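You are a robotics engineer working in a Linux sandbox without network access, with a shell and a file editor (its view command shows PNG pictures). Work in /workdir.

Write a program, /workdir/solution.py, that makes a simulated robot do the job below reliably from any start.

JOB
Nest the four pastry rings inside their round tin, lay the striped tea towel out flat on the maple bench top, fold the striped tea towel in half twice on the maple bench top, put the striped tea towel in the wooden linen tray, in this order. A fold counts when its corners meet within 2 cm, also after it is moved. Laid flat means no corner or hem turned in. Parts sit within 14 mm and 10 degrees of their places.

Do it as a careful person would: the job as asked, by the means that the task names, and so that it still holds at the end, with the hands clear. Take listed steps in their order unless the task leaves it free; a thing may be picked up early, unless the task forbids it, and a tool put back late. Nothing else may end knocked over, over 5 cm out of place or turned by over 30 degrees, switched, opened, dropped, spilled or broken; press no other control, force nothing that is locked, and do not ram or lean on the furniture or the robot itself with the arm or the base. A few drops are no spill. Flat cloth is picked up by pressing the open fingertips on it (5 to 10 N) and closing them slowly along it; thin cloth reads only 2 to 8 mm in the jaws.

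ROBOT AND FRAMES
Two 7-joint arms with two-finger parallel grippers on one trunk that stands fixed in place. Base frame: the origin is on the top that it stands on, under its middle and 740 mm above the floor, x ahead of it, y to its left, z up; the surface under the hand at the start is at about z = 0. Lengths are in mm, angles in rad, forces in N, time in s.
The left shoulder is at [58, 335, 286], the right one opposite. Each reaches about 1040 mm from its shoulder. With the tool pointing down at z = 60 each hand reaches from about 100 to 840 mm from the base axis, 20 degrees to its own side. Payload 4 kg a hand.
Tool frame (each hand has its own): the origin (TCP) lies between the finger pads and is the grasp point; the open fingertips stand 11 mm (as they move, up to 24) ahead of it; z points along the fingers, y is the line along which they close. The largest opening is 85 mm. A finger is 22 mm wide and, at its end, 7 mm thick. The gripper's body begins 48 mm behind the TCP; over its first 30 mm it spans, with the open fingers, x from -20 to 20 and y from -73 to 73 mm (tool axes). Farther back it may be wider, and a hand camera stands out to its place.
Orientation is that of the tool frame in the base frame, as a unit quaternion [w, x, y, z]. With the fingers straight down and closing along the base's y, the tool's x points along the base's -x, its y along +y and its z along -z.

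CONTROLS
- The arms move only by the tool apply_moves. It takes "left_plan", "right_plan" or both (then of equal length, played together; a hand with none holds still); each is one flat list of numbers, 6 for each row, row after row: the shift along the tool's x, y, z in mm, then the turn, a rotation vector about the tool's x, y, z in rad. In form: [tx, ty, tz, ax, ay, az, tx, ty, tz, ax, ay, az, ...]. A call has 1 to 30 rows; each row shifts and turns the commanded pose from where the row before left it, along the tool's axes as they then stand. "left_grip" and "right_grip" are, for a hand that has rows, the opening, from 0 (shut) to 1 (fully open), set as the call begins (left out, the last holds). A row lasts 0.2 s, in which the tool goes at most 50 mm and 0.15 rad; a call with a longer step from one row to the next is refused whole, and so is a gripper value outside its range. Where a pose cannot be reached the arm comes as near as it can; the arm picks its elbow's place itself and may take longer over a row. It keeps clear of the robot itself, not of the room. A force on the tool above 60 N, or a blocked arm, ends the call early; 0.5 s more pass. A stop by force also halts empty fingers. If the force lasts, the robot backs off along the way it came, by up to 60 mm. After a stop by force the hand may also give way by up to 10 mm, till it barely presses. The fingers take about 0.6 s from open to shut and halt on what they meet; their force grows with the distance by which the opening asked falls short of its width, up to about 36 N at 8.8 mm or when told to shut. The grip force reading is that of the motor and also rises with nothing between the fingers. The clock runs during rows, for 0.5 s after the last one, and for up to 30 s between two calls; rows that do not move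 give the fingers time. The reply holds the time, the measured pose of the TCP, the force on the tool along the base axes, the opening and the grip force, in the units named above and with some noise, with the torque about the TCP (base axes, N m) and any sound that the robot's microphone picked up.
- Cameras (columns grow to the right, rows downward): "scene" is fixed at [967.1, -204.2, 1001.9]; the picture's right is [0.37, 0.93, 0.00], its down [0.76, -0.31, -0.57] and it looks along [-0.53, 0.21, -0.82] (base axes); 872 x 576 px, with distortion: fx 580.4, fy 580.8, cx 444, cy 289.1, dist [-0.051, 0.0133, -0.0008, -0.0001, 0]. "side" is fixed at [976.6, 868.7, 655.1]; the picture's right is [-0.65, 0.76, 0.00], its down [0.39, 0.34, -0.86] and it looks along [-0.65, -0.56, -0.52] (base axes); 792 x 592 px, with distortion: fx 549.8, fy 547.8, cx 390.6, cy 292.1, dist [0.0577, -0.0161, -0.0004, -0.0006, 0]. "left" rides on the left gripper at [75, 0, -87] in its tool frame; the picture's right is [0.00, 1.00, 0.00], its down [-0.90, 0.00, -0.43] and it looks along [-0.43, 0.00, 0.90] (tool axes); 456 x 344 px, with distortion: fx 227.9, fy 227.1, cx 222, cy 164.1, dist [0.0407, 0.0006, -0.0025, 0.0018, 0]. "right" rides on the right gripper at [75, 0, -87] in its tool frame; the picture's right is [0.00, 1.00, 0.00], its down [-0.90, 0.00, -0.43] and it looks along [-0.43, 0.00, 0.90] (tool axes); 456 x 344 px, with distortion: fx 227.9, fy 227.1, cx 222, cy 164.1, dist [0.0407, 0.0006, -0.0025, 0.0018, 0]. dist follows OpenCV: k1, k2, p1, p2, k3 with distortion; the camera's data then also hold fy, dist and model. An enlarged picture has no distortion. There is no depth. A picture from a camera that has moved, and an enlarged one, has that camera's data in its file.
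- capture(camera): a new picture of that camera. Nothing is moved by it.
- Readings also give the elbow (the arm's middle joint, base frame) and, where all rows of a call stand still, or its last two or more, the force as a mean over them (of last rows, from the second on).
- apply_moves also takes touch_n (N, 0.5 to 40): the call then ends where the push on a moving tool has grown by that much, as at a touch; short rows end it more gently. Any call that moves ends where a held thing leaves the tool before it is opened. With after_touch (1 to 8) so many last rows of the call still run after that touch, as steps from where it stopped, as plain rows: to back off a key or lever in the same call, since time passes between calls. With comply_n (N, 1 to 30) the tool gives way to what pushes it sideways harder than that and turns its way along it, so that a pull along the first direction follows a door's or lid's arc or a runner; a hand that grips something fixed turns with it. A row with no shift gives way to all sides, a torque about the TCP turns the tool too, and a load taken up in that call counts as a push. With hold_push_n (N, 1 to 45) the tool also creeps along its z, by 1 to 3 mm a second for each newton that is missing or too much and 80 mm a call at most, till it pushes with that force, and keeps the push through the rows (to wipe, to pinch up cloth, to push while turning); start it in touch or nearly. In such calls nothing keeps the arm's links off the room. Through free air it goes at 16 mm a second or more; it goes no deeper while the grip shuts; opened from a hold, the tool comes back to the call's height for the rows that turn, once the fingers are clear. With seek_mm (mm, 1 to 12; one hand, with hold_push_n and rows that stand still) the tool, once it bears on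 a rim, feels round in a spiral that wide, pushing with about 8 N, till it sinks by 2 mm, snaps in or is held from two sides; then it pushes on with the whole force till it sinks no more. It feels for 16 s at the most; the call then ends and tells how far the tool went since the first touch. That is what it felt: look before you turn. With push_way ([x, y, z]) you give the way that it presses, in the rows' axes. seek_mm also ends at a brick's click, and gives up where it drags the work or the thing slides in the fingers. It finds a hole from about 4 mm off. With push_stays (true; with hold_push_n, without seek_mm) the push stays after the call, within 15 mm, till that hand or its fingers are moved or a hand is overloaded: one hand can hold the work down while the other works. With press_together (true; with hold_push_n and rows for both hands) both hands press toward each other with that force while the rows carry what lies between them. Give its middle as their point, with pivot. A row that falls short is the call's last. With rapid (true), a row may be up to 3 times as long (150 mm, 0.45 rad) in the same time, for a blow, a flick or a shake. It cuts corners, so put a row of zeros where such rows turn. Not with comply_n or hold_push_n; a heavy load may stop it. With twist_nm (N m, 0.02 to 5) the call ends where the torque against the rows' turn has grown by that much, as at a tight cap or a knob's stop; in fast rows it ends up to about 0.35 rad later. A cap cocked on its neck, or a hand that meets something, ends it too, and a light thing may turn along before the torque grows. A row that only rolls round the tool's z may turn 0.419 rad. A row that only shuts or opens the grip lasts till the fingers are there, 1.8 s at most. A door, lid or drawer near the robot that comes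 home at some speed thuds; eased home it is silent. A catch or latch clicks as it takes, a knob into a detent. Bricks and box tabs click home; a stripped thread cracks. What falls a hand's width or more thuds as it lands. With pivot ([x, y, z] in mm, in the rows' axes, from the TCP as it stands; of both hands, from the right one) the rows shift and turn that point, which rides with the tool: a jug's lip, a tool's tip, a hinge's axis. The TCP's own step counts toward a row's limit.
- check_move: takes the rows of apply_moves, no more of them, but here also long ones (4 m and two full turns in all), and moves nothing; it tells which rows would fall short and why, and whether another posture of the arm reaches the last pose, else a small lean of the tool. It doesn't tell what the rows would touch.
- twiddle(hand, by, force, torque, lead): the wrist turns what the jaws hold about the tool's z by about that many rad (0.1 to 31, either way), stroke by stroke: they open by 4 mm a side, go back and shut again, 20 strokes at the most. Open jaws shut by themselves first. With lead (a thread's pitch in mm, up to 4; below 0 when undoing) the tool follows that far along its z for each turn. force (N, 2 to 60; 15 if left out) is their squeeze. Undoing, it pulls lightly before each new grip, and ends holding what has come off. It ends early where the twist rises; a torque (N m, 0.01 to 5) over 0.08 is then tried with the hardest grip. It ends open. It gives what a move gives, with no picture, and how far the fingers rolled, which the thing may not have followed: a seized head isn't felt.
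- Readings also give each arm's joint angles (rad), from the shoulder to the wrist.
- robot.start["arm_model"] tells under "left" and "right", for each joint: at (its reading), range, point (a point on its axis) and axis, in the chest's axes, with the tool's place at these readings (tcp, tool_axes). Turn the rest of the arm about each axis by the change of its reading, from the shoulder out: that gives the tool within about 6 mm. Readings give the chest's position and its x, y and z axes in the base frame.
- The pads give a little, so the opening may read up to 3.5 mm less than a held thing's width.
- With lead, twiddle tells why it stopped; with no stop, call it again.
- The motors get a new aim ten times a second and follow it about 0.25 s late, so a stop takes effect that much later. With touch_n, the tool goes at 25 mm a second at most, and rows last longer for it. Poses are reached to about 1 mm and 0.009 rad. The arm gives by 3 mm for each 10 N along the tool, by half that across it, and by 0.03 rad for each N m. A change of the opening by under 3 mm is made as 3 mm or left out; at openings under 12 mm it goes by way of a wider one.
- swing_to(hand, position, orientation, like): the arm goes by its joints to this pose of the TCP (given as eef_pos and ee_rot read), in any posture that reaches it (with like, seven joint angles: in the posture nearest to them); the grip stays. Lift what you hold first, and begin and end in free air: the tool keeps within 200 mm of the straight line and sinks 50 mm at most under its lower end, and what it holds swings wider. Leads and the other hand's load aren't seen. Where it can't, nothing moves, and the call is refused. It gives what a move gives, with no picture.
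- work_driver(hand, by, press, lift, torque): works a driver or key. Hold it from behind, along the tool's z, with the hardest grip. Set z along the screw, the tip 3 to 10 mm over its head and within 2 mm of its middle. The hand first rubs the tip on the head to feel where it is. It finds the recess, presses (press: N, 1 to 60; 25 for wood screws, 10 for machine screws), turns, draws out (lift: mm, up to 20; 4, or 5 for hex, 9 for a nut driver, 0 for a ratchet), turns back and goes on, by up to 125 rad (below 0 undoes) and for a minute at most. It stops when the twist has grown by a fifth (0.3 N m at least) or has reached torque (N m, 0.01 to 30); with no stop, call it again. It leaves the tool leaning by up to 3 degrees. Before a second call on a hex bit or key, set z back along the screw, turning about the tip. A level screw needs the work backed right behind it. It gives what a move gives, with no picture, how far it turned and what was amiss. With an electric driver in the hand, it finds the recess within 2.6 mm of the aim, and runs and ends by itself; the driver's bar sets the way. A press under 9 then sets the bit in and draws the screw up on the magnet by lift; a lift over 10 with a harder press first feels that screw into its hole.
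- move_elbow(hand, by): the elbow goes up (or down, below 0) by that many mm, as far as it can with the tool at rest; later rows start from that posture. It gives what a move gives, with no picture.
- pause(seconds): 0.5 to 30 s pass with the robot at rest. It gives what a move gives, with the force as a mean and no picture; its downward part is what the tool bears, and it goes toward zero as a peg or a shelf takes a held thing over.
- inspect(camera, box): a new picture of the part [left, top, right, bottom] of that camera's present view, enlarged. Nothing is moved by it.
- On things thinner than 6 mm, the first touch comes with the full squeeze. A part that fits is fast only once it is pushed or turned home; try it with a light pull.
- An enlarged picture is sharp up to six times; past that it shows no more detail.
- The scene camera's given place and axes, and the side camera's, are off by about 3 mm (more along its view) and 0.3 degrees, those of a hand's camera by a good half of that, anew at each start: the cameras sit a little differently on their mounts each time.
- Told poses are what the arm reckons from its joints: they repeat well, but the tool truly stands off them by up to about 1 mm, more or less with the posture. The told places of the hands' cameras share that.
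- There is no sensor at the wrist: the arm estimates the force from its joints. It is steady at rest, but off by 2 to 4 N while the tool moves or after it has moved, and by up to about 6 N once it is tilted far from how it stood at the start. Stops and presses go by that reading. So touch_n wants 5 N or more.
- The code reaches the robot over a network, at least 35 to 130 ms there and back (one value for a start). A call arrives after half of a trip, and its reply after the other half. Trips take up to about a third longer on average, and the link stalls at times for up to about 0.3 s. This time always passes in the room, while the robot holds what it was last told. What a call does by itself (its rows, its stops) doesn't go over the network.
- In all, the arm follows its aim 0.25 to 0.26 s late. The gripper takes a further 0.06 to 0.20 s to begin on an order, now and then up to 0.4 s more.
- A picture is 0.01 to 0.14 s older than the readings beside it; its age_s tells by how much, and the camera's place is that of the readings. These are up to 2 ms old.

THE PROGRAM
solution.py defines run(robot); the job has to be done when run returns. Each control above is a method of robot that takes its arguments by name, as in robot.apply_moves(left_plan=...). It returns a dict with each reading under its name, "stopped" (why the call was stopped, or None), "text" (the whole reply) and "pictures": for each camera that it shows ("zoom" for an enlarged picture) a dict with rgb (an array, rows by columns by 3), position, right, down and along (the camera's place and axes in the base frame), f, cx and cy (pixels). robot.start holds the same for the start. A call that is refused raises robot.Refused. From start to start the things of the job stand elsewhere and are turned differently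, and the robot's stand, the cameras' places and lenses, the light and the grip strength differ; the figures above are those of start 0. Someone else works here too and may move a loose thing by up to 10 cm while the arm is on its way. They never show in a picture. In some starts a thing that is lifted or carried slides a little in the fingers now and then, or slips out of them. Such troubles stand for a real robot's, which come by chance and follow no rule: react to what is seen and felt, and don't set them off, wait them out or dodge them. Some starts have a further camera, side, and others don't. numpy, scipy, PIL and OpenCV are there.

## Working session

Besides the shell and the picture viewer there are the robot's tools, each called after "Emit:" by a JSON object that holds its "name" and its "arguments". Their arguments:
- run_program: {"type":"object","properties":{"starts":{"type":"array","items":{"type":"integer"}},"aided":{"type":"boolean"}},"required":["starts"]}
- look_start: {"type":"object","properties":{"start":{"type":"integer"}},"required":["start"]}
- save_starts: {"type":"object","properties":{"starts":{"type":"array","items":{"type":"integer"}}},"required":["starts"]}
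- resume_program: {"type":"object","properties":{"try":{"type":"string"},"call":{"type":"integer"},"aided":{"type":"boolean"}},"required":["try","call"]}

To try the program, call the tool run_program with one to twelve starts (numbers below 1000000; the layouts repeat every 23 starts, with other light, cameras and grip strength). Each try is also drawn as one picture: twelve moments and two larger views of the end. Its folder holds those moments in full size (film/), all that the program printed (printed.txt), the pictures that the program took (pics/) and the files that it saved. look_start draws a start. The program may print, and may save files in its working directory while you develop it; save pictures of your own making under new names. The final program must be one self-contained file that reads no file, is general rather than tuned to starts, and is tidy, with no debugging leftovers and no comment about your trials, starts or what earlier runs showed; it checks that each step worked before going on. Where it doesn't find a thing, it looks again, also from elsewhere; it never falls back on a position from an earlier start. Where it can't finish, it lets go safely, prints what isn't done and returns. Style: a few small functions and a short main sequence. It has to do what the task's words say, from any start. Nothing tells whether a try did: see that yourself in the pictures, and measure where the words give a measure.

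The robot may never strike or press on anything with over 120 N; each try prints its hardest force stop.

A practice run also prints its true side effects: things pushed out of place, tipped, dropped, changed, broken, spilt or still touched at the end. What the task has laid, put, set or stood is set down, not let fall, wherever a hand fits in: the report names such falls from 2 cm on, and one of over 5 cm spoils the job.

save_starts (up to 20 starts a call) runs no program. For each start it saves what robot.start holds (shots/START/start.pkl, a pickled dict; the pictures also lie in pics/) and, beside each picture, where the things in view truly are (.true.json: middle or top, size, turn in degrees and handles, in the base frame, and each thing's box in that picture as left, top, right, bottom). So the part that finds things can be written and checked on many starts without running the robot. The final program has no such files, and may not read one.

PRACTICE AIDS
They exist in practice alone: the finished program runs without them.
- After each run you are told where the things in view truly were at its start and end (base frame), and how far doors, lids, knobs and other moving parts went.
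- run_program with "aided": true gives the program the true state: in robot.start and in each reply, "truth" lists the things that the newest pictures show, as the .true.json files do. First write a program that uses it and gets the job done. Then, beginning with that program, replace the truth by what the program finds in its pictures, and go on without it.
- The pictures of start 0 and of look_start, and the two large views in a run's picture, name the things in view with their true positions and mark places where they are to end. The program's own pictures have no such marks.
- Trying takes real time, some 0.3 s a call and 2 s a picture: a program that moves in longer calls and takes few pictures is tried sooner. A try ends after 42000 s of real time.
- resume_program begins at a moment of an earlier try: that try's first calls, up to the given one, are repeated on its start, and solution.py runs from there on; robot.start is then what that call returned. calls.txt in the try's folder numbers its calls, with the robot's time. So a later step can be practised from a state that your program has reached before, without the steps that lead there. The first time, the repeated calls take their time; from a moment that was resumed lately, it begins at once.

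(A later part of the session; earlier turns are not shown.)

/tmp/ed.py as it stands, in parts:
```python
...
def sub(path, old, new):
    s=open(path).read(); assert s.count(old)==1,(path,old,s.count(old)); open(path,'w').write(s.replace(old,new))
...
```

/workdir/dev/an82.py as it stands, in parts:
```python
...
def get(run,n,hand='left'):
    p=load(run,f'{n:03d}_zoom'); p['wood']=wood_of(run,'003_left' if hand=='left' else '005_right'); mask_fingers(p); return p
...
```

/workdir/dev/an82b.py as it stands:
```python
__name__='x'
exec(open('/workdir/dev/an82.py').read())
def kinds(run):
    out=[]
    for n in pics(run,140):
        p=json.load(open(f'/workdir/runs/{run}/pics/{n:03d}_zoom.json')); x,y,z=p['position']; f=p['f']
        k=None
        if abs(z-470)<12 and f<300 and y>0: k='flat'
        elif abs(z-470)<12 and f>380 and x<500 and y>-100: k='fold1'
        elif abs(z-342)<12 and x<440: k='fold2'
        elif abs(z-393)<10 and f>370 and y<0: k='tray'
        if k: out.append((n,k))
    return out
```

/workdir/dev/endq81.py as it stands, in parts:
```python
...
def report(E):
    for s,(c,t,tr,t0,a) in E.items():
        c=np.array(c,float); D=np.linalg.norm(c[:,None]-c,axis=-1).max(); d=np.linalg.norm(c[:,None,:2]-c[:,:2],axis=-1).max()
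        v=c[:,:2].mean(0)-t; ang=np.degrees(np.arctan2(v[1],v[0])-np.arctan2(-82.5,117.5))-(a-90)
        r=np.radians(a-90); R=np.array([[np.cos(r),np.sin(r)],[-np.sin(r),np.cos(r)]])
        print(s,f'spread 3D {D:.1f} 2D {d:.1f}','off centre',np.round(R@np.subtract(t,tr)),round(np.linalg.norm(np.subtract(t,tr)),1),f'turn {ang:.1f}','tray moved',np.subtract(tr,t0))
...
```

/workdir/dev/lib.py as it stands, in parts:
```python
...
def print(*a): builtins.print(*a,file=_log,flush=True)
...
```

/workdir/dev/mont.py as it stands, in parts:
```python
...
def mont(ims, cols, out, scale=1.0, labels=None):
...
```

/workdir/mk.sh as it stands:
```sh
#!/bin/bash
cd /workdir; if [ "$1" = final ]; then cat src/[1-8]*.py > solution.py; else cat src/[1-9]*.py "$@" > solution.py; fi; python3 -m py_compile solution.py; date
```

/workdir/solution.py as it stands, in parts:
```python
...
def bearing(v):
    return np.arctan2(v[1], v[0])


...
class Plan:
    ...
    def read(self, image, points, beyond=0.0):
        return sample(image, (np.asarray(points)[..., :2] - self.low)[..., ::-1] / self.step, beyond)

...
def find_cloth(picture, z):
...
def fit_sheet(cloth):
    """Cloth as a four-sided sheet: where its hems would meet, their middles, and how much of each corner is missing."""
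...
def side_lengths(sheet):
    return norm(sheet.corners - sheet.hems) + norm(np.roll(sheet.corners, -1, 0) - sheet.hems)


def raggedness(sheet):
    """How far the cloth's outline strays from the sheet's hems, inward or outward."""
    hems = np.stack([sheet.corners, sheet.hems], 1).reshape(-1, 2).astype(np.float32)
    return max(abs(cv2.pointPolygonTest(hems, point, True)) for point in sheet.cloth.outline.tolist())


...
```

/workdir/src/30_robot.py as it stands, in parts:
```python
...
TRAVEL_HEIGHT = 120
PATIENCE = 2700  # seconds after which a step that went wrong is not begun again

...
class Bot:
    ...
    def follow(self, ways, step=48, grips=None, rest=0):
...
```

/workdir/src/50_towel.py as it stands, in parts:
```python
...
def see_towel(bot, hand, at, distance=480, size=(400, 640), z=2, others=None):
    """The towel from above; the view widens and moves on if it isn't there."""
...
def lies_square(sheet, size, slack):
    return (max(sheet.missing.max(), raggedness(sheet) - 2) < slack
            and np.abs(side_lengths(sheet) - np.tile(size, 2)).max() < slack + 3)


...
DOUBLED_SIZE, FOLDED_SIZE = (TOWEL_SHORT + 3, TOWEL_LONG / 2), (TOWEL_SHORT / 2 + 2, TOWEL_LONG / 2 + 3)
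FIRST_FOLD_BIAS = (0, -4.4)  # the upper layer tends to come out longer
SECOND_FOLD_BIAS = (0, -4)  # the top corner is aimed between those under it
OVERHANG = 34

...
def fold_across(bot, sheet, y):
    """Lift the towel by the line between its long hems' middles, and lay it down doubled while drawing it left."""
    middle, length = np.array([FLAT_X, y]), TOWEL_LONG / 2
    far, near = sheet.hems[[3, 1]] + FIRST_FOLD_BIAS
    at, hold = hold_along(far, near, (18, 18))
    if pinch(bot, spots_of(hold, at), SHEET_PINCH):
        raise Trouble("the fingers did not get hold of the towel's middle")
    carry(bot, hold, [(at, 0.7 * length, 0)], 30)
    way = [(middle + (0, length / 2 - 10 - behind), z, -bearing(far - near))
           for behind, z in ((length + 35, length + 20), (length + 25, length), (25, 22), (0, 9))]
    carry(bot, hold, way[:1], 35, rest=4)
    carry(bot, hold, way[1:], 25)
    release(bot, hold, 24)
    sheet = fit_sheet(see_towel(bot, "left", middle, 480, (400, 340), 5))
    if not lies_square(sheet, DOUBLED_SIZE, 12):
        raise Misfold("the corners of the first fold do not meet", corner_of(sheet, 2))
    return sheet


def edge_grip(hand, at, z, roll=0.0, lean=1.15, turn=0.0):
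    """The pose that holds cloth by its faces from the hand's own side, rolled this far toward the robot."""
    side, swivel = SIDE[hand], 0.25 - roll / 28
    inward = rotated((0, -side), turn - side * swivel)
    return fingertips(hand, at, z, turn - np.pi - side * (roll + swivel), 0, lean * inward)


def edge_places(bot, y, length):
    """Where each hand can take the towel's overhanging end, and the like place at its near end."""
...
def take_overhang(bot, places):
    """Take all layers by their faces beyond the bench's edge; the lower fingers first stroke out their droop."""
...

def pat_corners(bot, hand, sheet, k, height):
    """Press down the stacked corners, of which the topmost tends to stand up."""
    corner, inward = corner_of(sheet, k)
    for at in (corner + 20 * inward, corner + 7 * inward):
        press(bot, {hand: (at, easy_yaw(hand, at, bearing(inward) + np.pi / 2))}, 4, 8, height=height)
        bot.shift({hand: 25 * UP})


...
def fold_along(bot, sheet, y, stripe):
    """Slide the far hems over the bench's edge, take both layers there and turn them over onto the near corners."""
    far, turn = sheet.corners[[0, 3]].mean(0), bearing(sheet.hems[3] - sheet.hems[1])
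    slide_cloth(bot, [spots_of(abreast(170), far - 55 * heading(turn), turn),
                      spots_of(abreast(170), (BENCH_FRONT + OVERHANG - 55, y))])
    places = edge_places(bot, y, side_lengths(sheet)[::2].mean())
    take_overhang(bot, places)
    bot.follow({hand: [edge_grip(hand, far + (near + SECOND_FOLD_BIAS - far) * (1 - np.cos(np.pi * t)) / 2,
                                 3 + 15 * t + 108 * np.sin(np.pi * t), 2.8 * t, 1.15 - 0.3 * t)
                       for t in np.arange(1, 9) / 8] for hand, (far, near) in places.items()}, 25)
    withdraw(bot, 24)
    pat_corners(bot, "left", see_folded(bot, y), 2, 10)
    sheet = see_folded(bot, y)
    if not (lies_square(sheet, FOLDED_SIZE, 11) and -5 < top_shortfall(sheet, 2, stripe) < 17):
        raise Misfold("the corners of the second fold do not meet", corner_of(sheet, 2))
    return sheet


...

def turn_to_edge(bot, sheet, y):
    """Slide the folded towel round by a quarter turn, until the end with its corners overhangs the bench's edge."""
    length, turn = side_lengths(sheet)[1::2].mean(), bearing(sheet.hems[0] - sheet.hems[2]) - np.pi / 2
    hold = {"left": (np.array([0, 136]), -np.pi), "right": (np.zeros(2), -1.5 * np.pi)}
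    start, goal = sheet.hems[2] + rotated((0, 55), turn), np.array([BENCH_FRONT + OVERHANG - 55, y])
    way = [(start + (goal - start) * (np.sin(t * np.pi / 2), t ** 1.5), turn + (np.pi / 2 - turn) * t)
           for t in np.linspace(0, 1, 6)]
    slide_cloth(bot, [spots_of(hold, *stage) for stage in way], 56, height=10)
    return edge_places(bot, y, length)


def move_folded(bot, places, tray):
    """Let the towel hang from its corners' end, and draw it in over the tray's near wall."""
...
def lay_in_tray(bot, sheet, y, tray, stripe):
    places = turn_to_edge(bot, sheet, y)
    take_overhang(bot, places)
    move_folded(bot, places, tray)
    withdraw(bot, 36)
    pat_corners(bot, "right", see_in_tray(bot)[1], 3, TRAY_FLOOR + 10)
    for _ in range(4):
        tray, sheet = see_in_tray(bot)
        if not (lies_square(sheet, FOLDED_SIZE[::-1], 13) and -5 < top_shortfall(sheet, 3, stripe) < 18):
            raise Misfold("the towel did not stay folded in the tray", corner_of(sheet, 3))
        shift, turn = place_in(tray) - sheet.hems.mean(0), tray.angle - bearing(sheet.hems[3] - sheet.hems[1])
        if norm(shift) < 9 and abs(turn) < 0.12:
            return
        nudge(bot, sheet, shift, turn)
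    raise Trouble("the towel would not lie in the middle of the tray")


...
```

```bash
cd /workdir && cat /tmp/ed.py && cat > /tmp/e.py <<'EOF'
exec(open('/tmp/ed.py').read())
T='src/50_towel.py'
sub(T,'''SECOND_FOLD_BIAS = (0, -4)  # the top corner is aimed between those under it
''','''SECOND_FOLD_BIAS = {"left": (6, -1.5),  # the stiffer, creased corner reaches farther
                    "right": (0.5, -4)}  # the top corner is aimed between those under it
''')
sub(T,'''    places = edge_places(bot, y, side_lengths(sheet)[::2].mean())
    take_overhang(bot, places)
    bot.follow({hand: [edge_grip(hand, far + (near + SECOND_FOLD_BIAS - far)''','''    places = take_edge(bot, y, side_lengths(sheet)[::2].mean())
    bot.follow({hand: [edge_grip(hand, far + (near + SECOND_FOLD_BIAS[hand] - far)''')
sub(T,'''def pat_corners(bot''','''def take_edge(bot, y, length):
    """Look at the overhanging towel and take it there, at a second go if need be; gives the hands' places."""
    places = edge_places(bot, y, length)
    try:
        take_overhang(bot, places)
    except Trouble as trouble:
        print("Trying again:", trouble)
        places = edge_places(bot, y, length)
        take_overhang(bot, places)
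    return places


def pat_corners(bot''')
sub(T,'lies_square(sheet, FOLDED_SIZE, 11)','lies_square(sheet, FOLDED_SIZE, 13)')
sub(T,'''    length, turn = side_lengths(sheet)[1::2].mean(), bearing(sheet.hems[0] - sheet.hems[2]) - np.pi / 2
''','''    turn = bearing(sheet.hems[0] - sheet.hems[2]) - np.pi / 2
''')
sub(T,'''height=10)
    return edge_places(bot, y, length)
''','''height=10)
''')
sub(T,'''    places = turn_to_edge(bot, sheet, y)
    take_overhang(bot, places)
    move_folded(bot, places, tray)
''','''    turn_to_edge(bot, sheet, y)
    move_folded(bot, take_edge(bot, y, side_lengths(sheet)[1::2].mean()), tray)
''')
sub(T,'see_towel(bot, "left", middle, 480, (400, 340), 5)','see_towel(bot, "left", middle + (8, 0), 480, (416, 340), 5)')
sub('src/30_robot.py','PATIENCE = 2700','PATIENCE = 2000')
EOF
python3 /tmp/e.py && ./mk.sh dev/xlib.py dev/hooks.py dev/q7.py && (TIN=450 timeout 500 python3 dev/mock.py 17 2>&1 | tail -15 | cut -c1-200); ./mk.sh final; diff solution.py dev/solution_082.py; awk 'length>120' solution.py; python3 -m pyflakes solution.py; python3 -c "import solution"; wc -l solution.py; md5sum solution.py
```

```text
import re
def sub(path, old, new):
    s=open(path).read(); assert s.count(old)==1,(path,old,s.count(old)); open(path,'w').write(s.replace(old,new))
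def between(path, first, last, new):
    s=open(path).read(); i=s.index(first); j=s.index(last,i) if last else len(s); open(path,'w').write(s[:i]+new+s[j:])
slid [ 72.         164.05508116] [ 400.         -243.94491884]
slid [ -72.         -164.05508116] [ 328. -408.]
[151|245] MOCK close 136.00 P([395.0, 168.0, 30.0]) P([475.0, 58.0, 30.0]) x46
[181|307] STAGE tray [] 
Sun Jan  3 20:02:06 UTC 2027
526c526
< PATIENCE = 2000  # seconds after which a step that went wrong is not begun again
---
> PATIENCE = 2700  # seconds after which a step that went wrong is not begun again
1534,1535c1534
< SECOND_FOLD_BIAS = {"left": (6, -1.5),  # the stiffer, creased corner reaches farther
<                     "right": (0.5, -4)}  # the top corner is aimed between those under it
---
> SECOND_FOLD_BIAS = (0, -4)  # the top corner is aimed between those under it
1578c1577
<     sheet = fit_sheet(see_towel(bot, "left", middle + (8, 0), 480, (416, 340), 5))
---
>     sheet = fit_sheet(see_towel(bot, "left", middle, 480, (400, 340), 5))
1633,1644d1631
< def take_edge(bot, y, length):
<     """Look at the overhanging towel and take it there, at a second go if need be; gives the hands' places."""
<     places = edge_places(bot, y, length)
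<     try:
<         take_overhang(bot, places)
<     except Trouble as trouble:
<         print("Trying again:", trouble)
<         places = edge_places(bot, y, length)
<         take_overhang(bot, places)
<     return places
< 
< 
1662,1663c1649,1651
<     places = take_edge(bot, y, side_lengths(sheet)[::2].mean())
<     bot.follow({hand: [edge_grip(hand, far + (near + SECOND_FOLD_BIAS[hand] - far) * (1 - np.cos(np.pi * t)) / 2,
---
>     places = edge_places(bot, y, side_lengths(sheet)[::2].mean())
>     take_overhang(bot, places)
>     bot.follow({hand: [edge_grip(hand, far + (near + SECOND_FOLD_BIAS - far) * (1 - np.cos(np.pi * t)) / 2,
1669c1657
<     if not (lies_square(sheet, FOLDED_SIZE, 13) and -5 < top_shortfall(sheet, 2, stripe) < 17):
---
>     if not (lies_square(sheet, FOLDED_SIZE, 11) and -5 < top_shortfall(sheet, 2, stripe) < 17):
1685c1673
<     turn = bearing(sheet.hems[0] - sheet.hems[2]) - np.pi / 2
---
>     length, turn = side_lengths(sheet)[1::2].mean(), bearing(sheet.hems[0] - sheet.hems[2]) - np.pi / 2
1690a1679
>     return edge_places(bot, y, length)
1727,1728c1716,1718
<     turn_to_edge(bot, sheet, y)
<     move_folded(bot, take_edge(bot, y, side_lengths(sheet)[1::2].mean()), tray)
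---
>     places = turn_to_edge(bot, sheet, y)
>     take_overhang(bot, places)
>     move_folded(bot, places, tray)
1789 solution.py
899d699bc89f75f4a3b5715995237b49  solution.py
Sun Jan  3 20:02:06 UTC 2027
python3.13: No module named pyflakes
```

```bash
cd /workdir && cp solution.py dev/solution_083.py && mkdir -p keep && cp -r runs/082_start188/pics keep/p188
```

```text
(no output)
```

Emit:
{"name": "run_program", "arguments": {"starts": [211,212,213,214,215,216,217,218,219,220,221,222]}}

```text
start 211: the program ran to its end; ended at 535 s after 344 calls; force stops 0; side effects: none; picture: runs/083_start211/film.png
truly, at the start (base frame, mm): shallow round tin middle [491.0, 571.0, 17.0], turned -113.0 degrees; red pastry ring middle [337.0, 591.0, 24.0], turned 91.0 degrees; yellow pastry ring middle [435.0, 313.0, 14.0], turned -169.0 degrees; green pastry ring middle [285.0, 456.0, 24.0], turned 48.0 degrees; blue pastry ring middle [372.0, 468.0, 24.0], turned -177.0 degrees; striped tea towel middle [410.0, 94.0, 22.0], its own corners [[411.0, 135.0, 1.0], [314.0, 7.0, 1.0], [442.0, 38.0, 35.0], [549.0, 206.0, 2.0]], 20% lying open; maple bench top top [182.0, 130.0, 0.0], turned 90.0 degrees; wooden linen tray top [347.0, -270.0, 6.0], turned 105.0 degrees; long drying board middle [402.0, 500.0, 5.0], turned 90.0 degrees; wooden linen tray middle [347.0, -270.0, 15.0], turned 105.0 degrees
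truly, at the end (base frame, mm): shallow round tin middle [491.0, 571.0, 17.0], turned -113.0 degrees; red pastry ring middle [491.0, 570.0, 27.0], turned 77.0 degrees; yellow pastry ring middle [491.0, 571.0, 27.0], turned -138.0 degrees; green pastry ring middle [490.0, 570.0, 27.0], turned 47.0 degrees; blue pastry ring middle [492.0, 571.0, 27.0], turned -172.0 degrees; striped tea towel middle [350.0, -266.0, 9.0], its own corners [[474.0, -310.0, 19.0], [480.0, -318.0, 10.0], [484.0, -316.0, 8.0], [480.0, -315.0, 7.0]], 26% lying open; maple bench top top [182.0, 130.0, 0.0], turned 90.0 degrees; wooden linen tray top [353.0, -270.0, 6.0], turned 105.0 degrees; wooden linen tray middle [353.0, -270.0, 15.0], turned 105.0 degrees; long drying board middle [402.0, 500.0, 5.0], turned 90.0 degrees

start 212: the program ran to its end; ended at 843 s after 519 calls; force stops 0; side effects: none; picture: runs/083_start212/film.png
truly, at the start (base frame, mm): shallow round tin middle [483.0, 432.0, 17.0], turned -108.0 degrees; red pastry ring middle [486.0, 353.0, 24.0], turned 164.0 degrees; yellow pastry ring middle [341.0, 401.0, 24.0], turned 30.0 degrees; green pastry ring middle [360.0, 476.0, 24.0], turned 65.0 degrees; blue pastry ring middle [407.0, 302.0, 20.0], turned 65.0 degrees; striped tea towel middle [395.0, 109.0, 22.0], its own corners [[381.0, 131.0, 1.0], [287.0, 35.0, 1.0], [411.0, 46.0, 33.0], [539.0, 222.0, 2.0]], 22% lying open; maple bench top top [182.0, 80.0, 0.0], turned 90.0 degrees; wooden linen tray top [371.0, -344.0, 6.0], turned 90.0 degrees; long drying board middle [418.0, 418.0, 5.0], turned 91.0 degrees
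truly, at the end (base frame, mm): shallow round tin middle [483.0, 433.0, 17.0], turned -108.0 degrees; red pastry ring middle [483.0, 433.0, 27.0], turned 108.0 degrees; yellow pastry ring middle [483.0, 433.0, 27.0], turned 0.0 degrees; green pastry ring middle [484.0, 433.0, 27.0], turned 53.0 degrees; blue pastry ring middle [482.0, 433.0, 27.0], turned 167.0 degrees; striped tea towel middle [372.0, -345.0, 9.0], its own corners [[485.0, -432.0, 15.0], [482.0, -422.0, 14.0], [478.0, -430.0, 7.0], [481.0, -429.0, 12.0]], 26% lying open; maple bench top top [182.0, 80.0, 0.0], turned 90.0 degrees; wooden linen tray top [371.0, -345.0, 6.0], turned 90.0 degrees; wooden linen tray middle [371.0, -345.0, 15.0], turned 90.0 degrees; long drying board middle [418.0, 418.0, 5.0], turned 91.0 degrees

start 213: the program ran to its end; ended at 466 s after 308 calls; force stops 0; side effects: none; picture: runs/083_start213/film.png
truly, at the start (base frame, mm): shallow round tin middle [525.0, 359.0, 17.0], turned 51.0 degrees; red pastry ring middle [503.0, 475.0, 24.0], turned 75.0 degrees; yellow pastry ring middle [424.0, 257.0, 14.0], turned 148.0 degrees; green pastry ring middle [291.0, 371.0, 24.0], turned 67.0 degrees; blue pastry ring middle [403.0, 344.0, 24.0], turned -90.0 degrees; striped tea towel middle [392.0, 94.0, 22.0], its own corners [[398.0, 135.0, 1.0], [319.0, -7.0, 1.0], [425.0, 41.0, 26.0], [500.0, 243.0, 2.0]], 21% lying open; maple bench top top [182.0, 30.0, 0.0], turned 90.0 degrees; wooden linen tray top [346.0, -391.0, 6.0], turned 93.0 degrees; long drying board middle [408.0, 392.0, 5.0], turned 90.0 degrees
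truly, at the end (base frame, mm): shallow round tin middle [525.0, 360.0, 17.0], turned 51.0 degrees; red pastry ring middle [525.0, 360.0, 27.0], turned 61.0 degrees; yellow pastry ring middle [524.0, 360.0, 27.0], turned -144.0 degrees; green pastry ring middle [525.0, 361.0, 27.0], turned 60.0 degrees; blue pastry ring middle [524.0, 362.0, 27.0], turned -164.0 degrees; striped tea towel middle [345.0, -397.0, 9.0], its own corners [[462.0, -462.0, 16.0], [463.0, -471.0, 10.0], [462.0, -472.0, 9.0], [462.0, -472.0, 7.0]], 26% lying open; maple bench top top [182.0, 30.0, 0.0], turned 90.0 degrees; wooden linen tray top [347.0, -391.0, 6.0], turned 92.0 degrees; wooden linen tray middle [347.0, -391.0, 15.0], turned 92.0 degrees; long drying board middle [408.0, 392.0, 5.0], turned 90.0 degrees
truly, parts that move: small pan clasp turns from 0 (shut) to 90 (open) degrees: 90 at the start, 90 to 90 on the way, 90 at the end; cream bakery box right lid wing turns from 90 (shut) to 0 (open) degrees: 0 at the start, 0 to 0 on the way, 0 at the end; cream bakery box lid flap turns from 90 (shut) to 0 (open) degrees: 0 at the start, 0 to 0 on the way, 0 at the end; cream bakery box right back ear turns from 90 (shut) to 0 (open) degrees: 0 at the start, 0 to 0 on the way, 0 at the end; cream bakery box lid turns from 90 (shut) to 0 (open) degrees: 0 at the start, 0 to 0 on the way, 0 at the end; cream bakery box right side turns from 90 (shut) to 0 (open) degrees: 0 at the start, 0 to 0 on the way, 0 at the end; cream bakery box right front ear turns from 90 (shut) to 0 (open) degrees: -0 at the start, -0 to -0 on the way, -0 at the end; cream bakery box back wall turns from 90 (shut) to 0 (open) degrees: -0 at the start, -0 to -0 on the way, -0 at the end

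start 214: the program ran to its end; ended at 543 s after 338 calls; force stops 0; side effects: none; picture: runs/083_start214/film.png
truly, at the start (base frame, mm): shallow round tin middle [503.0, 343.0, 17.0], turned 96.0 degrees; red pastry ring middle [461.0, 523.0, 15.0], turned -1.0 degrees; yellow pastry ring middle [435.0, 196.0, 14.0], turned -126.0 degrees; green pastry ring middle [376.0, 483.0, 24.0], turned -85.0 degrees; blue pastry ring middle [379.0, 396.0, 24.0], turned -111.0 degrees; striped tea towel middle [338.0, -10.0, 24.0], its own corners [[323.0, 20.0, 1.0], [244.0, -87.0, 1.0], [351.0, -76.0, 23.0], [467.0, 91.0, 1.0]], 19% lying open; maple bench top top [182.0, 30.0, 0.0], turned 90.0 degrees; wooden linen tray top [329.0, -374.0, 6.0], turned 71.0 degrees; long drying board middle [402.0, 400.0, 5.0], turned 90.0 degrees
truly, at the end (base frame, mm): shallow round tin middle [503.0, 343.0, 17.0], turned 96.0 degrees; red pastry ring middle [504.0, 343.0, 27.0], turned 179.0 degrees; yellow pastry ring middle [503.0, 343.0, 27.0], turned -105.0 degrees; green pastry ring middle [504.0, 344.0, 27.0], turned -139.0 degrees; blue pastry ring middle [503.0, 343.0, 27.0], turned -121.0 degrees; striped tea towel middle [335.0, -374.0, 10.0], its own corners [[413.0, -486.0, 16.0], [413.0, -493.0, 7.0], [420.0, -481.0, 9.0], [416.0, -480.0, 7.0]], 26% lying open; maple bench top top [182.0, 30.0, 0.0], turned 90.0 degrees; wooden linen tray top [329.0, -372.0, 6.0], turned 70.0 degrees; wooden linen tray middle [329.0, -372.0, 15.0], turned 70.0 degrees; long drying board middle [402.0, 400.0, 5.0], turned 90.0 degrees

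start 215: the program ran to its end; ended at 582 s after 389 calls; force stops 0; side effects: none; picture: runs/083_start215/film.png
truly, at the start (base frame, mm): shallow round tin middle [485.0, 473.0, 17.0], turned 69.0 degrees; red pastry ring middle [501.0, 308.0, 24.0], turned -30.0 degrees; yellow pastry ring middle [375.0, 402.0, 24.0], turned 131.0 degrees; green pastry ring middle [385.0, 486.0, 24.0], turned -119.0 degrees; blue pastry ring middle [388.0, 255.0, 14.0], turned -47.0 degrees; striped tea towel middle [367.0, -15.0, 21.0], its own corners [[367.0, 25.0, 1.0], [285.0, -114.0, 1.0], [394.0, -82.0, 23.0], [488.0, 111.0, 2.0]], 20% lying open; maple bench top top [182.0, 30.0, 0.0], turned 90.0 degrees; wooden linen tray top [335.0, -351.0, 6.0], turned 80.0 degrees; long drying board middle [402.0, 400.0, 5.0], turned 90.0 degrees
truly, at the end (base frame, mm): shallow round tin middle [486.0, 474.0, 17.0], turned 68.0 degrees; red pastry ring middle [485.0, 473.0, 27.0], turned -15.0 degrees; yellow pastry ring middle [484.0, 473.0, 27.0], turned 96.0 degrees; green pastry ring middle [485.0, 473.0, 27.0], turned -128.0 degrees; blue pastry ring middle [484.0, 474.0, 27.0], turned -7.0 degrees; striped tea towel middle [346.0, -357.0, 11.0], its own corners [[439.0, -446.0, 16.0], [435.0, -456.0, 12.0], [436.0, -457.0, 11.0], [431.0, -454.0, 7.0]], 26% lying open; maple bench top top [182.0, 30.0, 0.0], turned 90.0 degrees; wooden linen tray top [336.0, -354.0, 6.0], turned 80.0 degrees; wooden linen tray middle [336.0, -354.0, 15.0], turned 80.0 degrees; long drying board middle [401.0, 402.0, 5.0], turned 89.0 degrees
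truly, parts that move: small pan clasp turns from 0 (shut) to 90 (open) degrees: 90 at the start, 90 to 90 on the way, 90 at the end; cream bakery box right lid wing turns from 90 (shut) to 0 (open) degrees: 0 at the start, 0 to 0 on the way, 0 at the end; cream bakery box lid flap turns from 90 (shut) to 0 (open) degrees: 0 at the start, 0 to 0 on the way, 0 at the end; cream bakery box lid turns from 90 (shut) to 0 (open) degrees: 0 at the start, 0 to 0 on the way, 0 at the end; cream bakery box right back ear turns from 90 (shut) to 0 (open) degrees: 0 at the start, 0 to 0 on the way, 0 at the end; cream bakery box back wall turns from 90 (shut) to 0 (open) degrees: -0 at the start, -0 to -0 on the way, -0 at the end; cream bakery box right side turns from 90 (shut) to 0 (open) degrees: 0 at the start, 0 to 0 on the way, 0 at the end; cream bakery box right front ear turns from 90 (shut) to 0 (open) degrees: -0 at the start, -0 to -0 on the way, -0 at the end
Trying again: the fingers met something on the way in

start 216: the program ran to its end; ended at 816 s after 529 calls; force stops 0; side effects: none; picture: runs/083_start216/film.png
truly, at the start (base frame, mm): shallow round tin middle [503.0, 492.0, 17.0], turned 26.0 degrees; red pastry ring middle [524.0, 357.0, 24.0], turned -87.0 degrees; yellow pastry ring middle [398.0, 257.0, 14.0], turned -42.0 degrees; green pastry ring middle [308.0, 472.0, 24.0], turned -19.0 degrees; blue pastry ring middle [450.0, 366.0, 24.0], turned 142.0 degrees; striped tea towel middle [406.0, 64.0, 21.0], its own corners [[397.0, 95.0, 1.0], [304.0, -20.0, 1.0], [418.0, -6.0, 26.0], [551.0, 177.0, 2.0]], 21% lying open; maple bench top top [182.0, 30.0, 0.0], turned 90.0 degrees; wooden linen tray top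 [328.0, -384.0, 6.0], turned 76.0 degrees; long drying board middle [398.0, 395.0, 5.0], turned 100.0 degrees
truly, at the end (base frame, mm): shallow round tin middle [503.0, 493.0, 17.0], turned 26.0 degrees; red pastry ring middle [504.0, 494.0, 27.0], turned -70.0 degrees; yellow pastry ring middle [502.0, 493.0, 27.0], turned -10.0 degrees; green pastry ring middle [503.0, 494.0, 27.0], turned -28.0 degrees; blue pastry ring middle [502.0, 492.0, 27.0], turned 134.0 degrees; striped tea towel middle [329.0, -380.0, 10.0], its own corners [[415.0, -484.0, 16.0], [424.0, -487.0, 10.0], [422.0, -486.0, 8.0], [417.0, -482.0, 7.0]], 26% lying open; maple bench top top [182.0, 30.0, 0.0], turned 90.0 degrees; wooden linen tray top [330.0, -383.0, 6.0], turned 76.0 degrees; wooden linen tray middle [330.0, -383.0, 15.0], turned 76.0 degrees; long drying board middle [399.0, 395.0, 5.0], turned 100.0 degrees
truly, parts that move: small pan clasp turns from 0 (shut) to 90 (open) degrees: 90 at the start, 90 to 90 on the way, 90 at the end; cream bakery box right lid wing turns from 90 (shut) to 0 (open) degrees: 0 at the start, 0 to 0 on the way, 0 at the end; cream bakery box lid flap turns from 90 (shut) to 0 (open) degrees: 0 at the start, 0 to 0 on the way, 0 at the end; cream bakery box right back ear turns from 90 (shut) to 0 (open) degrees: 0 at the start, 0 to 0 on the way, 0 at the end; cream bakery box lid turns from 90 (shut) to 0 (open) degrees: 0 at the start, 0 to 0 on the way, 0 at the end; cream bakery box right front ear turns from 90 (shut) to 0 (open) degrees: -0 at the start, -0 to -0 on the way, -0 at the end; cream bakery box inner wall turns from 90 (shut) to 0 (open) degrees: 0 at the start, 0 to 0 on the way, 0 at the end; cream bakery box wall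 top turns from 90 (shut) to 0 (open) degrees: -0 at the start, -0 to -0 on the way, -0 at the end

start 217: the program ran to its end; ended at 509 s after 331 calls; force stops 0; side effects: none; picture: runs/083_start217/film.png
truly, at the start (base frame, mm): shallow round tin middle [496.0, 541.0, 17.0], turned 28.0 degrees; red pastry ring middle [508.0, 426.0, 24.0], turned 161.0 degrees; yellow pastry ring middle [389.0, 324.0, 14.0], turned 114.0 degrees; green pastry ring middle [333.0, 537.0, 24.0], turned -87.0 degrees; blue pastry ring middle [422.0, 445.0, 24.0], turned -87.0 degrees; striped tea towel middle [359.0, 122.0, 20.0], its own corners [[356.0, 164.0, 1.0], [270.0, 27.0, 1.0], [376.0, 66.0, 19.0], [479.0, 259.0, 1.0]], 19% lying open; maple bench top top [182.0, 130.0, 0.0], turned 90.0 degrees; wooden linen tray top [364.0, -282.0, 6.0], turned 96.0 degrees; long drying board middle [425.0, 493.0, 5.0], turned 93.0 degrees; wooden linen tray middle [364.0, -282.0, 15.0], turned 96.0 degrees
truly, at the end (base frame, mm): shallow round tin middle [496.0, 541.0, 17.0], turned 28.0 degrees; red pastry ring middle [495.0, 540.0, 27.0], turned -164.0 degrees; yellow pastry ring middle [495.0, 540.0, 27.0], turned 141.0 degrees; green pastry ring middle [495.0, 540.0, 27.0], turned -99.0 degrees; blue pastry ring middle [497.0, 541.0, 27.0], turned -78.0 degrees; striped tea towel middle [366.0, -281.0, 9.0], its own corners [[488.0, -344.0, 15.0], [492.0, -344.0, 11.0], [489.0, -347.0, 10.0], [485.0, -346.0, 7.0]], 26% lying open; maple bench top top [182.0, 130.0, 0.0], turned 90.0 degrees; wooden linen tray top [371.0, -282.0, 6.0], turned 97.0 degrees; wooden linen tray middle [371.0, -282.0, 15.0], turned 97.0 degrees; long drying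 board middle [425.0, 494.0, 5.0], turned 93.0 degrees
Trying again: the fingers met something on the way in

start 218: the program ran to its end; ended at 495 s after 332 calls; force stops 0; side effects: none; picture: runs/083_start218/film.png
truly, at the start (base frame, mm): shallow round tin middle [510.0, 376.0, 17.0], turned -44.0 degrees; red pastry ring middle [448.0, 524.0, 15.0], turned 176.0 degrees; yellow pastry ring middle [351.0, 255.0, 14.0], turned -152.0 degrees; green pastry ring middle [312.0, 448.0, 24.0], turned -90.0 degrees; blue pastry ring middle [451.0, 211.0, 14.0], turned -89.0 degrees; striped tea towel middle [380.0, -18.0, 21.0], its own corners [[374.0, 23.0, 5.0], [291.0, -113.0, 1.0], [405.0, -75.0, 18.0], [507.0, 107.0, 2.0]], 19% lying open; maple bench top top [182.0, 30.0, 0.0], turned 90.0 degrees; wooden linen tray top [331.0, -372.0, 6.0], turned 79.0 degrees; long drying board middle [402.0, 400.0, 5.0], turned 90.0 degrees
truly, at the end (base frame, mm): shallow round tin middle [510.0, 376.0, 17.0], turned -44.0 degrees; red pastry ring middle [510.0, 375.0, 27.0], turned 64.0 degrees; yellow pastry ring middle [509.0, 376.0, 27.0], turned -132.0 degrees; green pastry ring middle [510.0, 375.0, 27.0], turned -109.0 degrees; blue pastry ring middle [511.0, 376.0, 27.0], turned -111.0 degrees; striped tea towel middle [335.0, -370.0, 9.0], its own corners [[430.0, -467.0, 16.0], [434.0, -468.0, 16.0], [433.0, -470.0, 11.0], [433.0, -466.0, 7.0]], 26% lying open; maple bench top top [182.0, 30.0, 0.0], turned 90.0 degrees; wooden linen tray top [333.0, -371.0, 6.0], turned 78.0 degrees; wooden linen tray middle [333.0, -371.0, 15.0], turned 78.0 degrees; long drying board middle [402.0, 400.0, 5.0], turned 90.0 degrees

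start 219: the program ran to its end; ended at 503 s after 326 calls; force stops 0; side effects: none; picture: runs/083_start219/film.png
truly, at the start (base frame, mm): shallow round tin middle [507.0, 499.0, 17.0], turned 167.0 degrees; red pastry ring middle [395.0, 593.0, 24.0], turned -105.0 degrees; yellow pastry ring middle [402.0, 321.0, 14.0], turned 134.0 degrees; green pastry ring middle [335.0, 591.0, 24.0], turned -87.0 degrees; blue pastry ring middle [368.0, 463.0, 24.0], turned -122.0 degrees; striped tea towel middle [374.0, 87.0, 19.0], its own corners [[369.0, 123.0, 1.0], [308.0, -17.0, 1.0], [396.0, 31.0, 22.0], [478.0, 233.0, 2.0]], 20% lying open; maple bench top top [182.0, 130.0, 0.0], turned 90.0 degrees; wooden linen tray top [331.0, -299.0, 6.0], turned 89.0 degrees; long drying board middle [402.0, 500.0, 5.0], turned 90.0 degrees
truly, at the end (base frame, mm): shallow round tin middle [507.0, 499.0, 17.0], turned 167.0 degrees; red pastry ring middle [507.0, 498.0, 27.0], turned -86.0 degrees; yellow pastry ring middle [508.0, 499.0, 27.0], turned 156.0 degrees; green pastry ring middle [508.0, 499.0, 27.0], turned -109.0 degrees; blue pastry ring middle [508.0, 500.0, 27.0], turned -148.0 degrees; striped tea towel middle [334.0, -298.0, 9.0], its own corners [[444.0, -376.0, 16.0], [446.0, -381.0, 11.0], [448.0, -378.0, 10.0], [444.0, -378.0, 7.0]], 26% lying open; maple bench top top [182.0, 130.0, 0.0], turned 90.0 degrees; wooden linen tray top [333.0, -299.0, 6.0], turned 91.0 degrees; wooden linen tray middle [333.0, -299.0, 15.0], turned 91.0 degrees; long drying board middle [402.0, 500.0, 5.0], turned 90.0 degrees
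truly, parts that move: cream bakery box right lid wing turns from 90 (shut) to 0 (open) degrees: 0 at the start, 0 to 0 on the way, 0 at the end; cream bakery box right back ear turns from 90 (shut) to 0 (open) degrees: 0 at the start, 0 to 0 on the way, 0 at the end; cream bakery box right side turns from 90 (shut) to 0 (open) degrees: 0 at the start, 0 to 0 on the way, 0 at the end; cream bakery box right front ear turns from 90 (shut) to 0 (open) degrees: -0 at the start, -0 to -0 on the way, -0 at the end
Trying again: stopped in row 3 (left hand): the held thing left the tool; the commanded pose is now the measured one

start 220: the program ran to its end; ended at 470 s after 313 calls; force stops 0; side effects: none; picture: runs/083_start220/film.png
truly, at the start (base frame, mm): shallow round tin middle [514.0, 484.0, 17.0], turned 54.0 degrees; red pastry ring middle [296.0, 480.0, 24.0], turned 123.0 degrees; yellow pastry ring middle [404.0, 349.0, 14.0], turned 87.0 degrees; green pastry ring middle [327.0, 559.0, 24.0], turned -43.0 degrees; blue pastry ring middle [398.0, 455.0, 24.0], turned -89.0 degrees; striped tea towel middle [370.0, 170.0, 20.0], its own corners [[366.0, 205.0, 1.0], [277.0, 84.0, 1.0], [393.0, 112.0, 22.0], [502.0, 294.0, 1.0]], 20% lying open; maple bench top top [182.0, 130.0, 0.0], turned 90.0 degrees; wooden linen tray top [374.0, -285.0, 6.0], turned 83.0 degrees; long drying board middle [403.0, 503.0, 5.0], turned 91.0 degrees; wooden linen tray middle [374.0, -285.0, 15.0], turned 83.0 degrees
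truly, at the end (base frame, mm): shallow round tin middle [514.0, 484.0, 17.0], turned 54.0 degrees; red pastry ring middle [513.0, 483.0, 27.0], turned 109.0 degrees; yellow pastry ring middle [514.0, 483.0, 27.0], turned 148.0 degrees; green pastry ring middle [514.0, 484.0, 27.0], turned -64.0 degrees; blue pastry ring middle [514.0, 484.0, 27.0], turned -99.0 degrees; striped tea towel middle [376.0, -290.0, 9.0], its own corners [[479.0, -380.0, 14.0], [480.0, -386.0, 9.0], [482.0, -383.0, 9.0], [480.0, -381.0, 7.0]], 26% lying open; maple bench top top [182.0, 130.0, 0.0], turned 90.0 degrees; wooden linen tray top [377.0, -289.0, 6.0], turned 82.0 degrees; wooden linen tray middle [377.0, -289.0, 15.0], turned 82.0 degrees; long drying board middle [403.0, 503.0, 5.0], turned 91.0 degrees
truly, parts that move: small pan clasp turns from 0 (shut) to 90 (open) degrees: 90 at the start, 90 to 90 on the way, 90 at the end; cream bakery box lid flap turns from 90 (shut) to 0 (open) degrees: 0 at the start, 0 to 0 on the way, 0 at the end; cream bakery box right lid wing turns from 90 (shut) to 0 (open) degrees: 0 at the start, 0 to 0 on the way, 0 at the end; cream bakery box lid turns from 90 (shut) to 0 (open) degrees: 0 at the start, 0 to 0 on the way, 0 at the end; cream bakery box right back ear turns from 90 (shut) to 0 (open) degrees: 0 at the start, 0 to 0 on the way, 0 at the end; cream bakery box right side turns from 90 (shut) to 0 (open) degrees: 0 at the start, 0 to 0 on the way, 0 at the end; cream bakery box back wall turns from 90 (shut) to 0 (open) degrees: -0 at the start, -0 to -0 on the way, -0 at the end; cream bakery box right front ear turns from 90 (shut) to 0 (open) degrees: -0 at the start, -0 to -0 on the way, -0 at the end

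start 221: the program ran to its end; ended at 470 s after 306 calls; force stops 0; side effects: none; picture: runs/083_start221/film.png
truly, at the start (base frame, mm): shallow round tin middle [504.0, 477.0, 17.0], turned 77.0 degrees; red pastry ring middle [288.0, 527.0, 24.0], turned -24.0 degrees; yellow pastry ring middle [332.0, 460.0, 24.0], turned 54.0 degrees; green pastry ring middle [318.0, 597.0, 24.0], turned -27.0 degrees; blue pastry ring middle [343.0, 296.0, 14.0], turned -105.0 degrees; striped tea towel middle [347.0, 204.0, 21.0], its own corners [[351.0, 244.0, 1.0], [239.0, 131.0, 1.0], [353.0, 134.0, 20.0], [507.0, 300.0, 2.0]], 21% lying open; maple bench top top [182.0, 130.0, 0.0], turned 90.0 degrees; wooden linen tray top [381.0, -271.0, 6.0], turned 91.0 degrees; long drying board middle [388.0, 507.0, 5.0], turned 91.0 degrees; wooden linen tray middle [381.0, -271.0, 15.0], turned 91.0 degrees
truly, at the end (base frame, mm): shallow round tin middle [504.0, 477.0, 17.0], turned 77.0 degrees; red pastry ring middle [504.0, 477.0, 27.0], turned -90.0 degrees; yellow pastry ring middle [504.0, 477.0, 27.0], turned 46.0 degrees; green pastry ring middle [504.0, 477.0, 27.0], turned -55.0 degrees; blue pastry ring middle [506.0, 477.0, 27.0], turned -36.0 degrees; striped tea towel middle [383.0, -274.0, 9.0], its own corners [[503.0, -343.0, 16.0], [505.0, -348.0, 11.0], [502.0, -346.0, 9.0], [498.0, -344.0, 7.0]], 26% lying open; maple bench top top [182.0, 130.0, 0.0], turned 90.0 degrees; wooden linen tray top [383.0, -272.0, 6.0], turned 92.0 degrees; long drying board middle [388.0, 507.0, 5.0], turned 91.0 degrees; wooden linen tray middle [383.0, -272.0, 15.0], turned 92.0 degrees
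truly, parts that move: small pan clasp turns from 0 (shut) to 90 (open) degrees: 90 at the start, 90 to 90 on the way, 90 at the end; cream bakery box lid flap turns from 90 (shut) to 0 (open) degrees: 0 at the start, 0 to 0 on the way, 0 at the end; cream bakery box right lid wing turns from 90 (shut) to 0 (open) degrees: 0 at the start, 0 to 0 on the way, 0 at the end; cream bakery box lid turns from 90 (shut) to 0 (open) degrees: 0 at the start, 0 to 0 on the way, 0 at the end; cream bakery box right back ear turns from 90 (shut) to 0 (open) degrees: 0 at the start, 0 to 0 on the way, 0 at the end; cream bakery box back wall turns from 90 (shut) to 0 (open) degrees: -0 at the start, -0 to -0 on the way, -0 at the end; cream bakery box right side turns from 90 (shut) to 0 (open) degrees: 0 at the start, 0 to 0 on the way, 0 at the end; cream bakery box right front ear turns from 90 (shut) to 0 (open) degrees: -0 at the start, -0 to -0 on the way, -0 at the end

start 222: the program ran to its end; ended at 543 s after 351 calls; force stops 0; side effects: none; picture: runs/083_start222/film.png
truly, at the start (base frame, mm): shallow round tin middle [525.0, 498.0, 16.0], turned 116.0 degrees; red pastry ring middle [397.0, 450.0, 24.0], turned -90.0 degrees; yellow pastry ring middle [332.0, 372.0, 24.0], turned 5.0 degrees; green pastry ring middle [312.0, 448.0, 24.0], turned -90.0 degrees; blue pastry ring middle [338.0, 232.0, 14.0], turned 8.0 degrees; striped tea towel middle [360.0, 0.0, 21.0], its own corners [[359.0, 38.0, 1.0], [265.0, -87.0, 1.0], [388.0, -59.0, 20.0], [489.0, 133.0, 2.0]], 21% lying open; maple bench top top [182.0, 30.0, 0.0], turned 90.0 degrees; wooden linen tray top [348.0, -394.0, 6.0], turned 86.0 degrees; long drying board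 middle [402.0, 400.0, 5.0], turned 90.0 degrees
truly, at the end (base frame, mm): shallow round tin middle [517.0, 465.0, 17.0], turned 114.0 degrees; red pastry ring middle [516.0, 464.0, 27.0], turned -93.0 degrees; yellow pastry ring middle [516.0, 466.0, 27.0], turned 57.0 degrees; green pastry ring middle [517.0, 466.0, 27.0], turned -98.0 degrees; blue pastry ring middle [517.0, 466.0, 27.0], turned 89.0 degrees; striped tea towel middle [354.0, -395.0, 9.0], its own corners [[463.0, -477.0, 16.0], [466.0, -481.0, 13.0], [470.0, -476.0, 8.0], [464.0, -474.0, 7.0]], 26% lying open; maple bench top top [182.0, 30.0, 0.0], turned 90.0 degrees; wooden linen tray top [352.0, -393.0, 6.0], turned 86.0 degrees; wooden linen tray middle [352.0, -393.0, 15.0], turned 86.0 degrees; long drying board middle [402.0, 400.0, 5.0], turned 90.0 degrees
truly, parts that move: cream bakery box right lid wing turns from 90 (shut) to 0 (open) degrees: 0 at the start, 0 to 0 on the way, 0 at the end; cream bakery box right back ear turns from 90 (shut) to 0 (open) degrees: 0 at the start, 0 to 0 on the way, 0 at the end; cream bakery box right side turns from 90 (shut) to 0 (open) degrees: 0 at the start, 0 to 0 on the way, 0 at the end; cream bakery box right front ear turns from 90 (shut) to 0 (open) degrees: -0 at the start, -0 to -0 on the way, -0 at the end
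```

```bash
cd /workdir && md5sum solution.py dev/solution_083.py runs/083_start222/solution.py && cat > dev/endq83.py <<'EOF'
from endq81 import report
E={211:([[474,-310,19],[480,-318,10],[484,-316,8],[480,-315,7]],(350,-266),(353,-270),(347,-270),105),
212:([[485,-432,15],[482,-422,14],[478,-430,7],[481,-429,12]],(372,-345),(371,-345),(371,-344),90),
213:([[462,-462,16],[463,-471,10],[462,-472,9],[462,-472,7]],(345,-397),(347,-391),(346,-391),92),
214:([[413,-486,16],[413,-493,7],[420,-481,9],[416,-480,7]],(335,-374),(329,-372),(329,-374),70),
215:([[439,-446,16],[435,-456,12],[436,-457,11],[431,-454,7]],(346,-357),(336,-354),(335,-351),80),
216:([[415,-484,16],[424,-487,10],[422,-486,8],[417,-482,7]],(329,-380),(330,-383),(328,-384),76),
217:([[488,-344,15],[492,-344,11],[489,-347,10],[485,-346,7]],(366,-281),(371,-282),(364,-282),97),
218:([[430,-467,16],[434,-468,16],[433,-470,11],[433,-466,7]],(335,-370),(333,-371),(331,-372),78),
219:([[444,-376,16],[446,-381,11],[448,-378,10],[444,-378,7]],(334,-298),(333,-299),(331,-299),91),
220:([[479,-380,14],[480,-386,9],[482,-383,9],[480,-381,7]],(376,-290),(377,-289),(374,-285),82),
221:([[503,-343,16],[505,-348,11],[502,-346,9],[498,-344,7]],(383,-274),(383,-272),(381,-271),92),
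222:([[463,-477,16],[466,-481,13],[470,-476,8],[464,-474,7]],(354,-395),(352,-393),(348,-394),86)}
report(E)
EOF
python3 dev/endq83.py; cat > /tmp/f.py <<'EOF'
exec(open('/workdir/dev/an82b.py').read())
ims=[];labs=[]
for s in range(211,223):
    run=f'083_start{s}'; K=kinds(run)
    for kind,z,h in (('flat',2,'left'),('fold1',5,'left'),('fold2',7,'left'),('tray',13,'right')):
        n=[n for n,k in K if k==kind][-1]
        p=get(run,n,h); sh=fit_sheet(find_cloth(p,z))
        print(s,n,kind,side_lengths(sh).round(),sh.missing.round(),round(raggedness(sh)),end=' | ')
        ims.append(np.clip(bgr(p)*1.2,0,255).astype(np.uint8)); labs.append(f'{s} {kind}')
    print(repr(open(f'/workdir/runs/{run}/printed.txt').read()[:70]))
mont(ims[:24],4,'/tmp/m1.png',0.85,labs[:24]); mont(ims[24:],4,'/tmp/m2.png',0.85,labs[24:])
EOF
python3 /tmp/f.py
```

```text
899d699bc89f75f4a3b5715995237b49  solution.py
899d699bc89f75f4a3b5715995237b49  dev/solution_083.py
899d699bc89f75f4a3b5715995237b49  runs/083_start222/solution.py
211 spread 3D 16.0 2D 11.7 off centre [-2.  5.] 5.0 turn -0.6 tray moved [6 0]
212 spread 3D 11.4 2D 10.4 off centre [1. 0.] 1.0 turn -2.2 tray moved [ 0 -1]
213 spread 3D 13.5 2D 10.0 off centre [-2. -6.] 6.3 turn 1.4 tray moved [1 0]
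214 spread 3D 14.0 2D 13.9 off centre [6. 0.] 6.3 turn 1.0 tray moved [0 2]
215 spread 3D 14.5 2D 11.4 off centre [10. -1.] 10.4 turn -2.1 tray moved [ 1 -3]
216 spread 3D 11.2 2D 9.5 off centre [-2.  3.] 3.2 turn -0.1 tray moved [2 1]
217 spread 3D 8.8 2D 7.3 off centre [-5.  2.] 5.1 turn 0.4 tray moved [7 0]
218 spread 3D 9.5 2D 4.2 off centre [2. 1.] 2.2 turn 2.0 tray moved [2 1]
219 spread 3D 9.2 2D 5.4 off centre [1. 1.] 1.4 turn -1.7 tray moved [2 0]
220 spread 3D 7.9 2D 6.1 off centre [-1. -1.] 1.4 turn 1.5 tray moved [ 3 -4]
221 spread 3D 10.3 2D 8.1 off centre [-0. -2.] 2.0 turn 2.2 tray moved [ 2 -1]
222 spread 3D 10.7 2D 7.3 off centre [ 2. -2.] 2.8 turn 2.8 tray moved [4 1]
211 270 flat [333. 473. 332. 473.] [4. 4. 3. 8.] 7 | 211 290 fold1 [337. 236. 332. 239.] [0. 1. 1. 7.] 6 | 211 324 fold2 [165. 235. 167. 239.] [3. 2. 2. 5.] 4 | 211 377 tray [234. 164. 228. 168.] [3. 3. 2. 2.] 5 | ''
212 458 flat [331. 474. 335. 465.] [5. 5. 8. 1.] 6 | 212 477 fold1 [335. 235. 332. 237.] [2. 1. 5. 3.] 6 | 212 510 fold2 [164. 235. 167. 237.] [2. 1. 1. 4.] 7 | 212 560 tray [234. 169. 233. 170.] [3. 2. 2. 3.] 4 | ''
213 230 flat [338. 471. 333. 472.] [3. 5. 3. 5.] 4 | 213 250 fold1 [336. 237. 331. 238.] [0. 1. 4. 3.] 4 | 213 285 fold2 [168. 236. 165. 239.] [3. 1. 3. 4.] 3 | 213 338 tray [237. 163. 229. 168.] [3. 2. 2. 4.] 4 | ''
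214 265 flat [336. 470. 331. 470.] [1. 5. 1. 1.] 3 | 214 285 fold1 [336. 236. 333. 235.] [2. 0. 1. 0.] 4 | 214 319 fold2 [168. 234. 172. 238.] [2. 4. 4. 1.] 5 | 214 372 tray [235. 167. 226. 172.] [1. 2. 1. 5.] 5 | ''
215 320 flat [335. 475. 333. 476.] [1. 5. 1. 3.] 5 | 215 340 fold1 [333. 238. 334. 237.] [1. 1. 1. 2.] 4 | 215 373 fold2 [167. 233. 163. 240.] [2. 1. 1. 4.] 7 | 215 425 tray [227. 165. 225. 167.] [3. 3. 5. 1.] 6 | 'Trying again: the fingers met something on the way in\n'
216 466 flat [333. 473. 334. 478.] [4. 7. 1. 6.] 6 | 216 485 fold1 [340. 239. 335. 239.] [2. 0. 2. 4.] 6 | 216 518 fold2 [165. 241. 171. 242.] [3. 3. 6. 5.] 5 | 216 569 tray [236. 166. 231. 168.] [4. 1. 1. 3.] 4 | ''
217 256 flat [337. 472. 327. 471.] [1. 5. 4. 3.] 5 | 217 276 fold1 [336. 238. 334. 236.] [2. 2. 1. 4.] 4 | 217 311 fold2 [167. 241. 162. 236.] [2. 4. 2. 1.] 4 | 217 363 tray [233. 168. 235. 170.] [3. 0. 3. 3.] 4 | 'Trying again: the fingers met something on the way in\n'
218 256 flat [331. 470. 333. 468.] [1. 3. 3. 2.] 5 | 218 276 fold1 [332. 234. 337. 237.] [0. 0. 0. 6.] 4 | 218 312 fold2 [168. 237. 167. 239.] [2. 6. 2. 3.] 4 | 218 364 tray [232. 164. 230. 169.] [2. 2. 0. 3.] 4 | ''
219 249 flat [336. 470. 333. 475.] [4. 2. 2. 4.] 4 | 219 269 fold1 [338. 235. 335. 239.] [1. 1. 1. 5.] 6 | 219 304 fold2 [167. 236. 169. 241.] [1. 0. 2. 4.] 3 | 219 357 tray [232. 167. 229. 170.] [3. 1. 1. 3.] 4 | 'Trying again: stopped in row 3 (left hand): the held thing left the to'
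220 236 flat [336. 463. 332. 468.] [1. 4. 2. 2.] 4 | 220 256 fold1 [333. 236. 336. 234.] [2. 0. 3. 3.] 6 | 220 291 fold2 [167. 233. 168. 237.] [2. 2. 3. 3.] 3 | 220 345 tray [232. 167. 232. 170.] [2. 1. 1. 3.] 5 | ''
221 230 flat [332. 475. 331. 464.] [0. 3. 6. 1.] 5 | 221 250 fold1 [335. 237. 334. 236.] [1. 0. 3. 3.] 6 | 221 285 fold2 [166. 237. 167. 237.] [3. 2. 0. 3.] 4 | 221 337 tray [232. 166. 231. 166.] [4. 1. 3. 1.] 3 | ''
222 280 flat [332. 471. 332. 464.] [4. 6. 2. 4.] 5 | 222 299 fold1 [332. 237. 334. 235.] [1. 1. 0. 4.] 6 | 222 333 fold2 [167. 234. 166. 238.] [2. 2. 2. 5.] 4 | 222 385 tray [235. 166. 232. 172.] [2. 1. 1. 2.] 5 | ''
```

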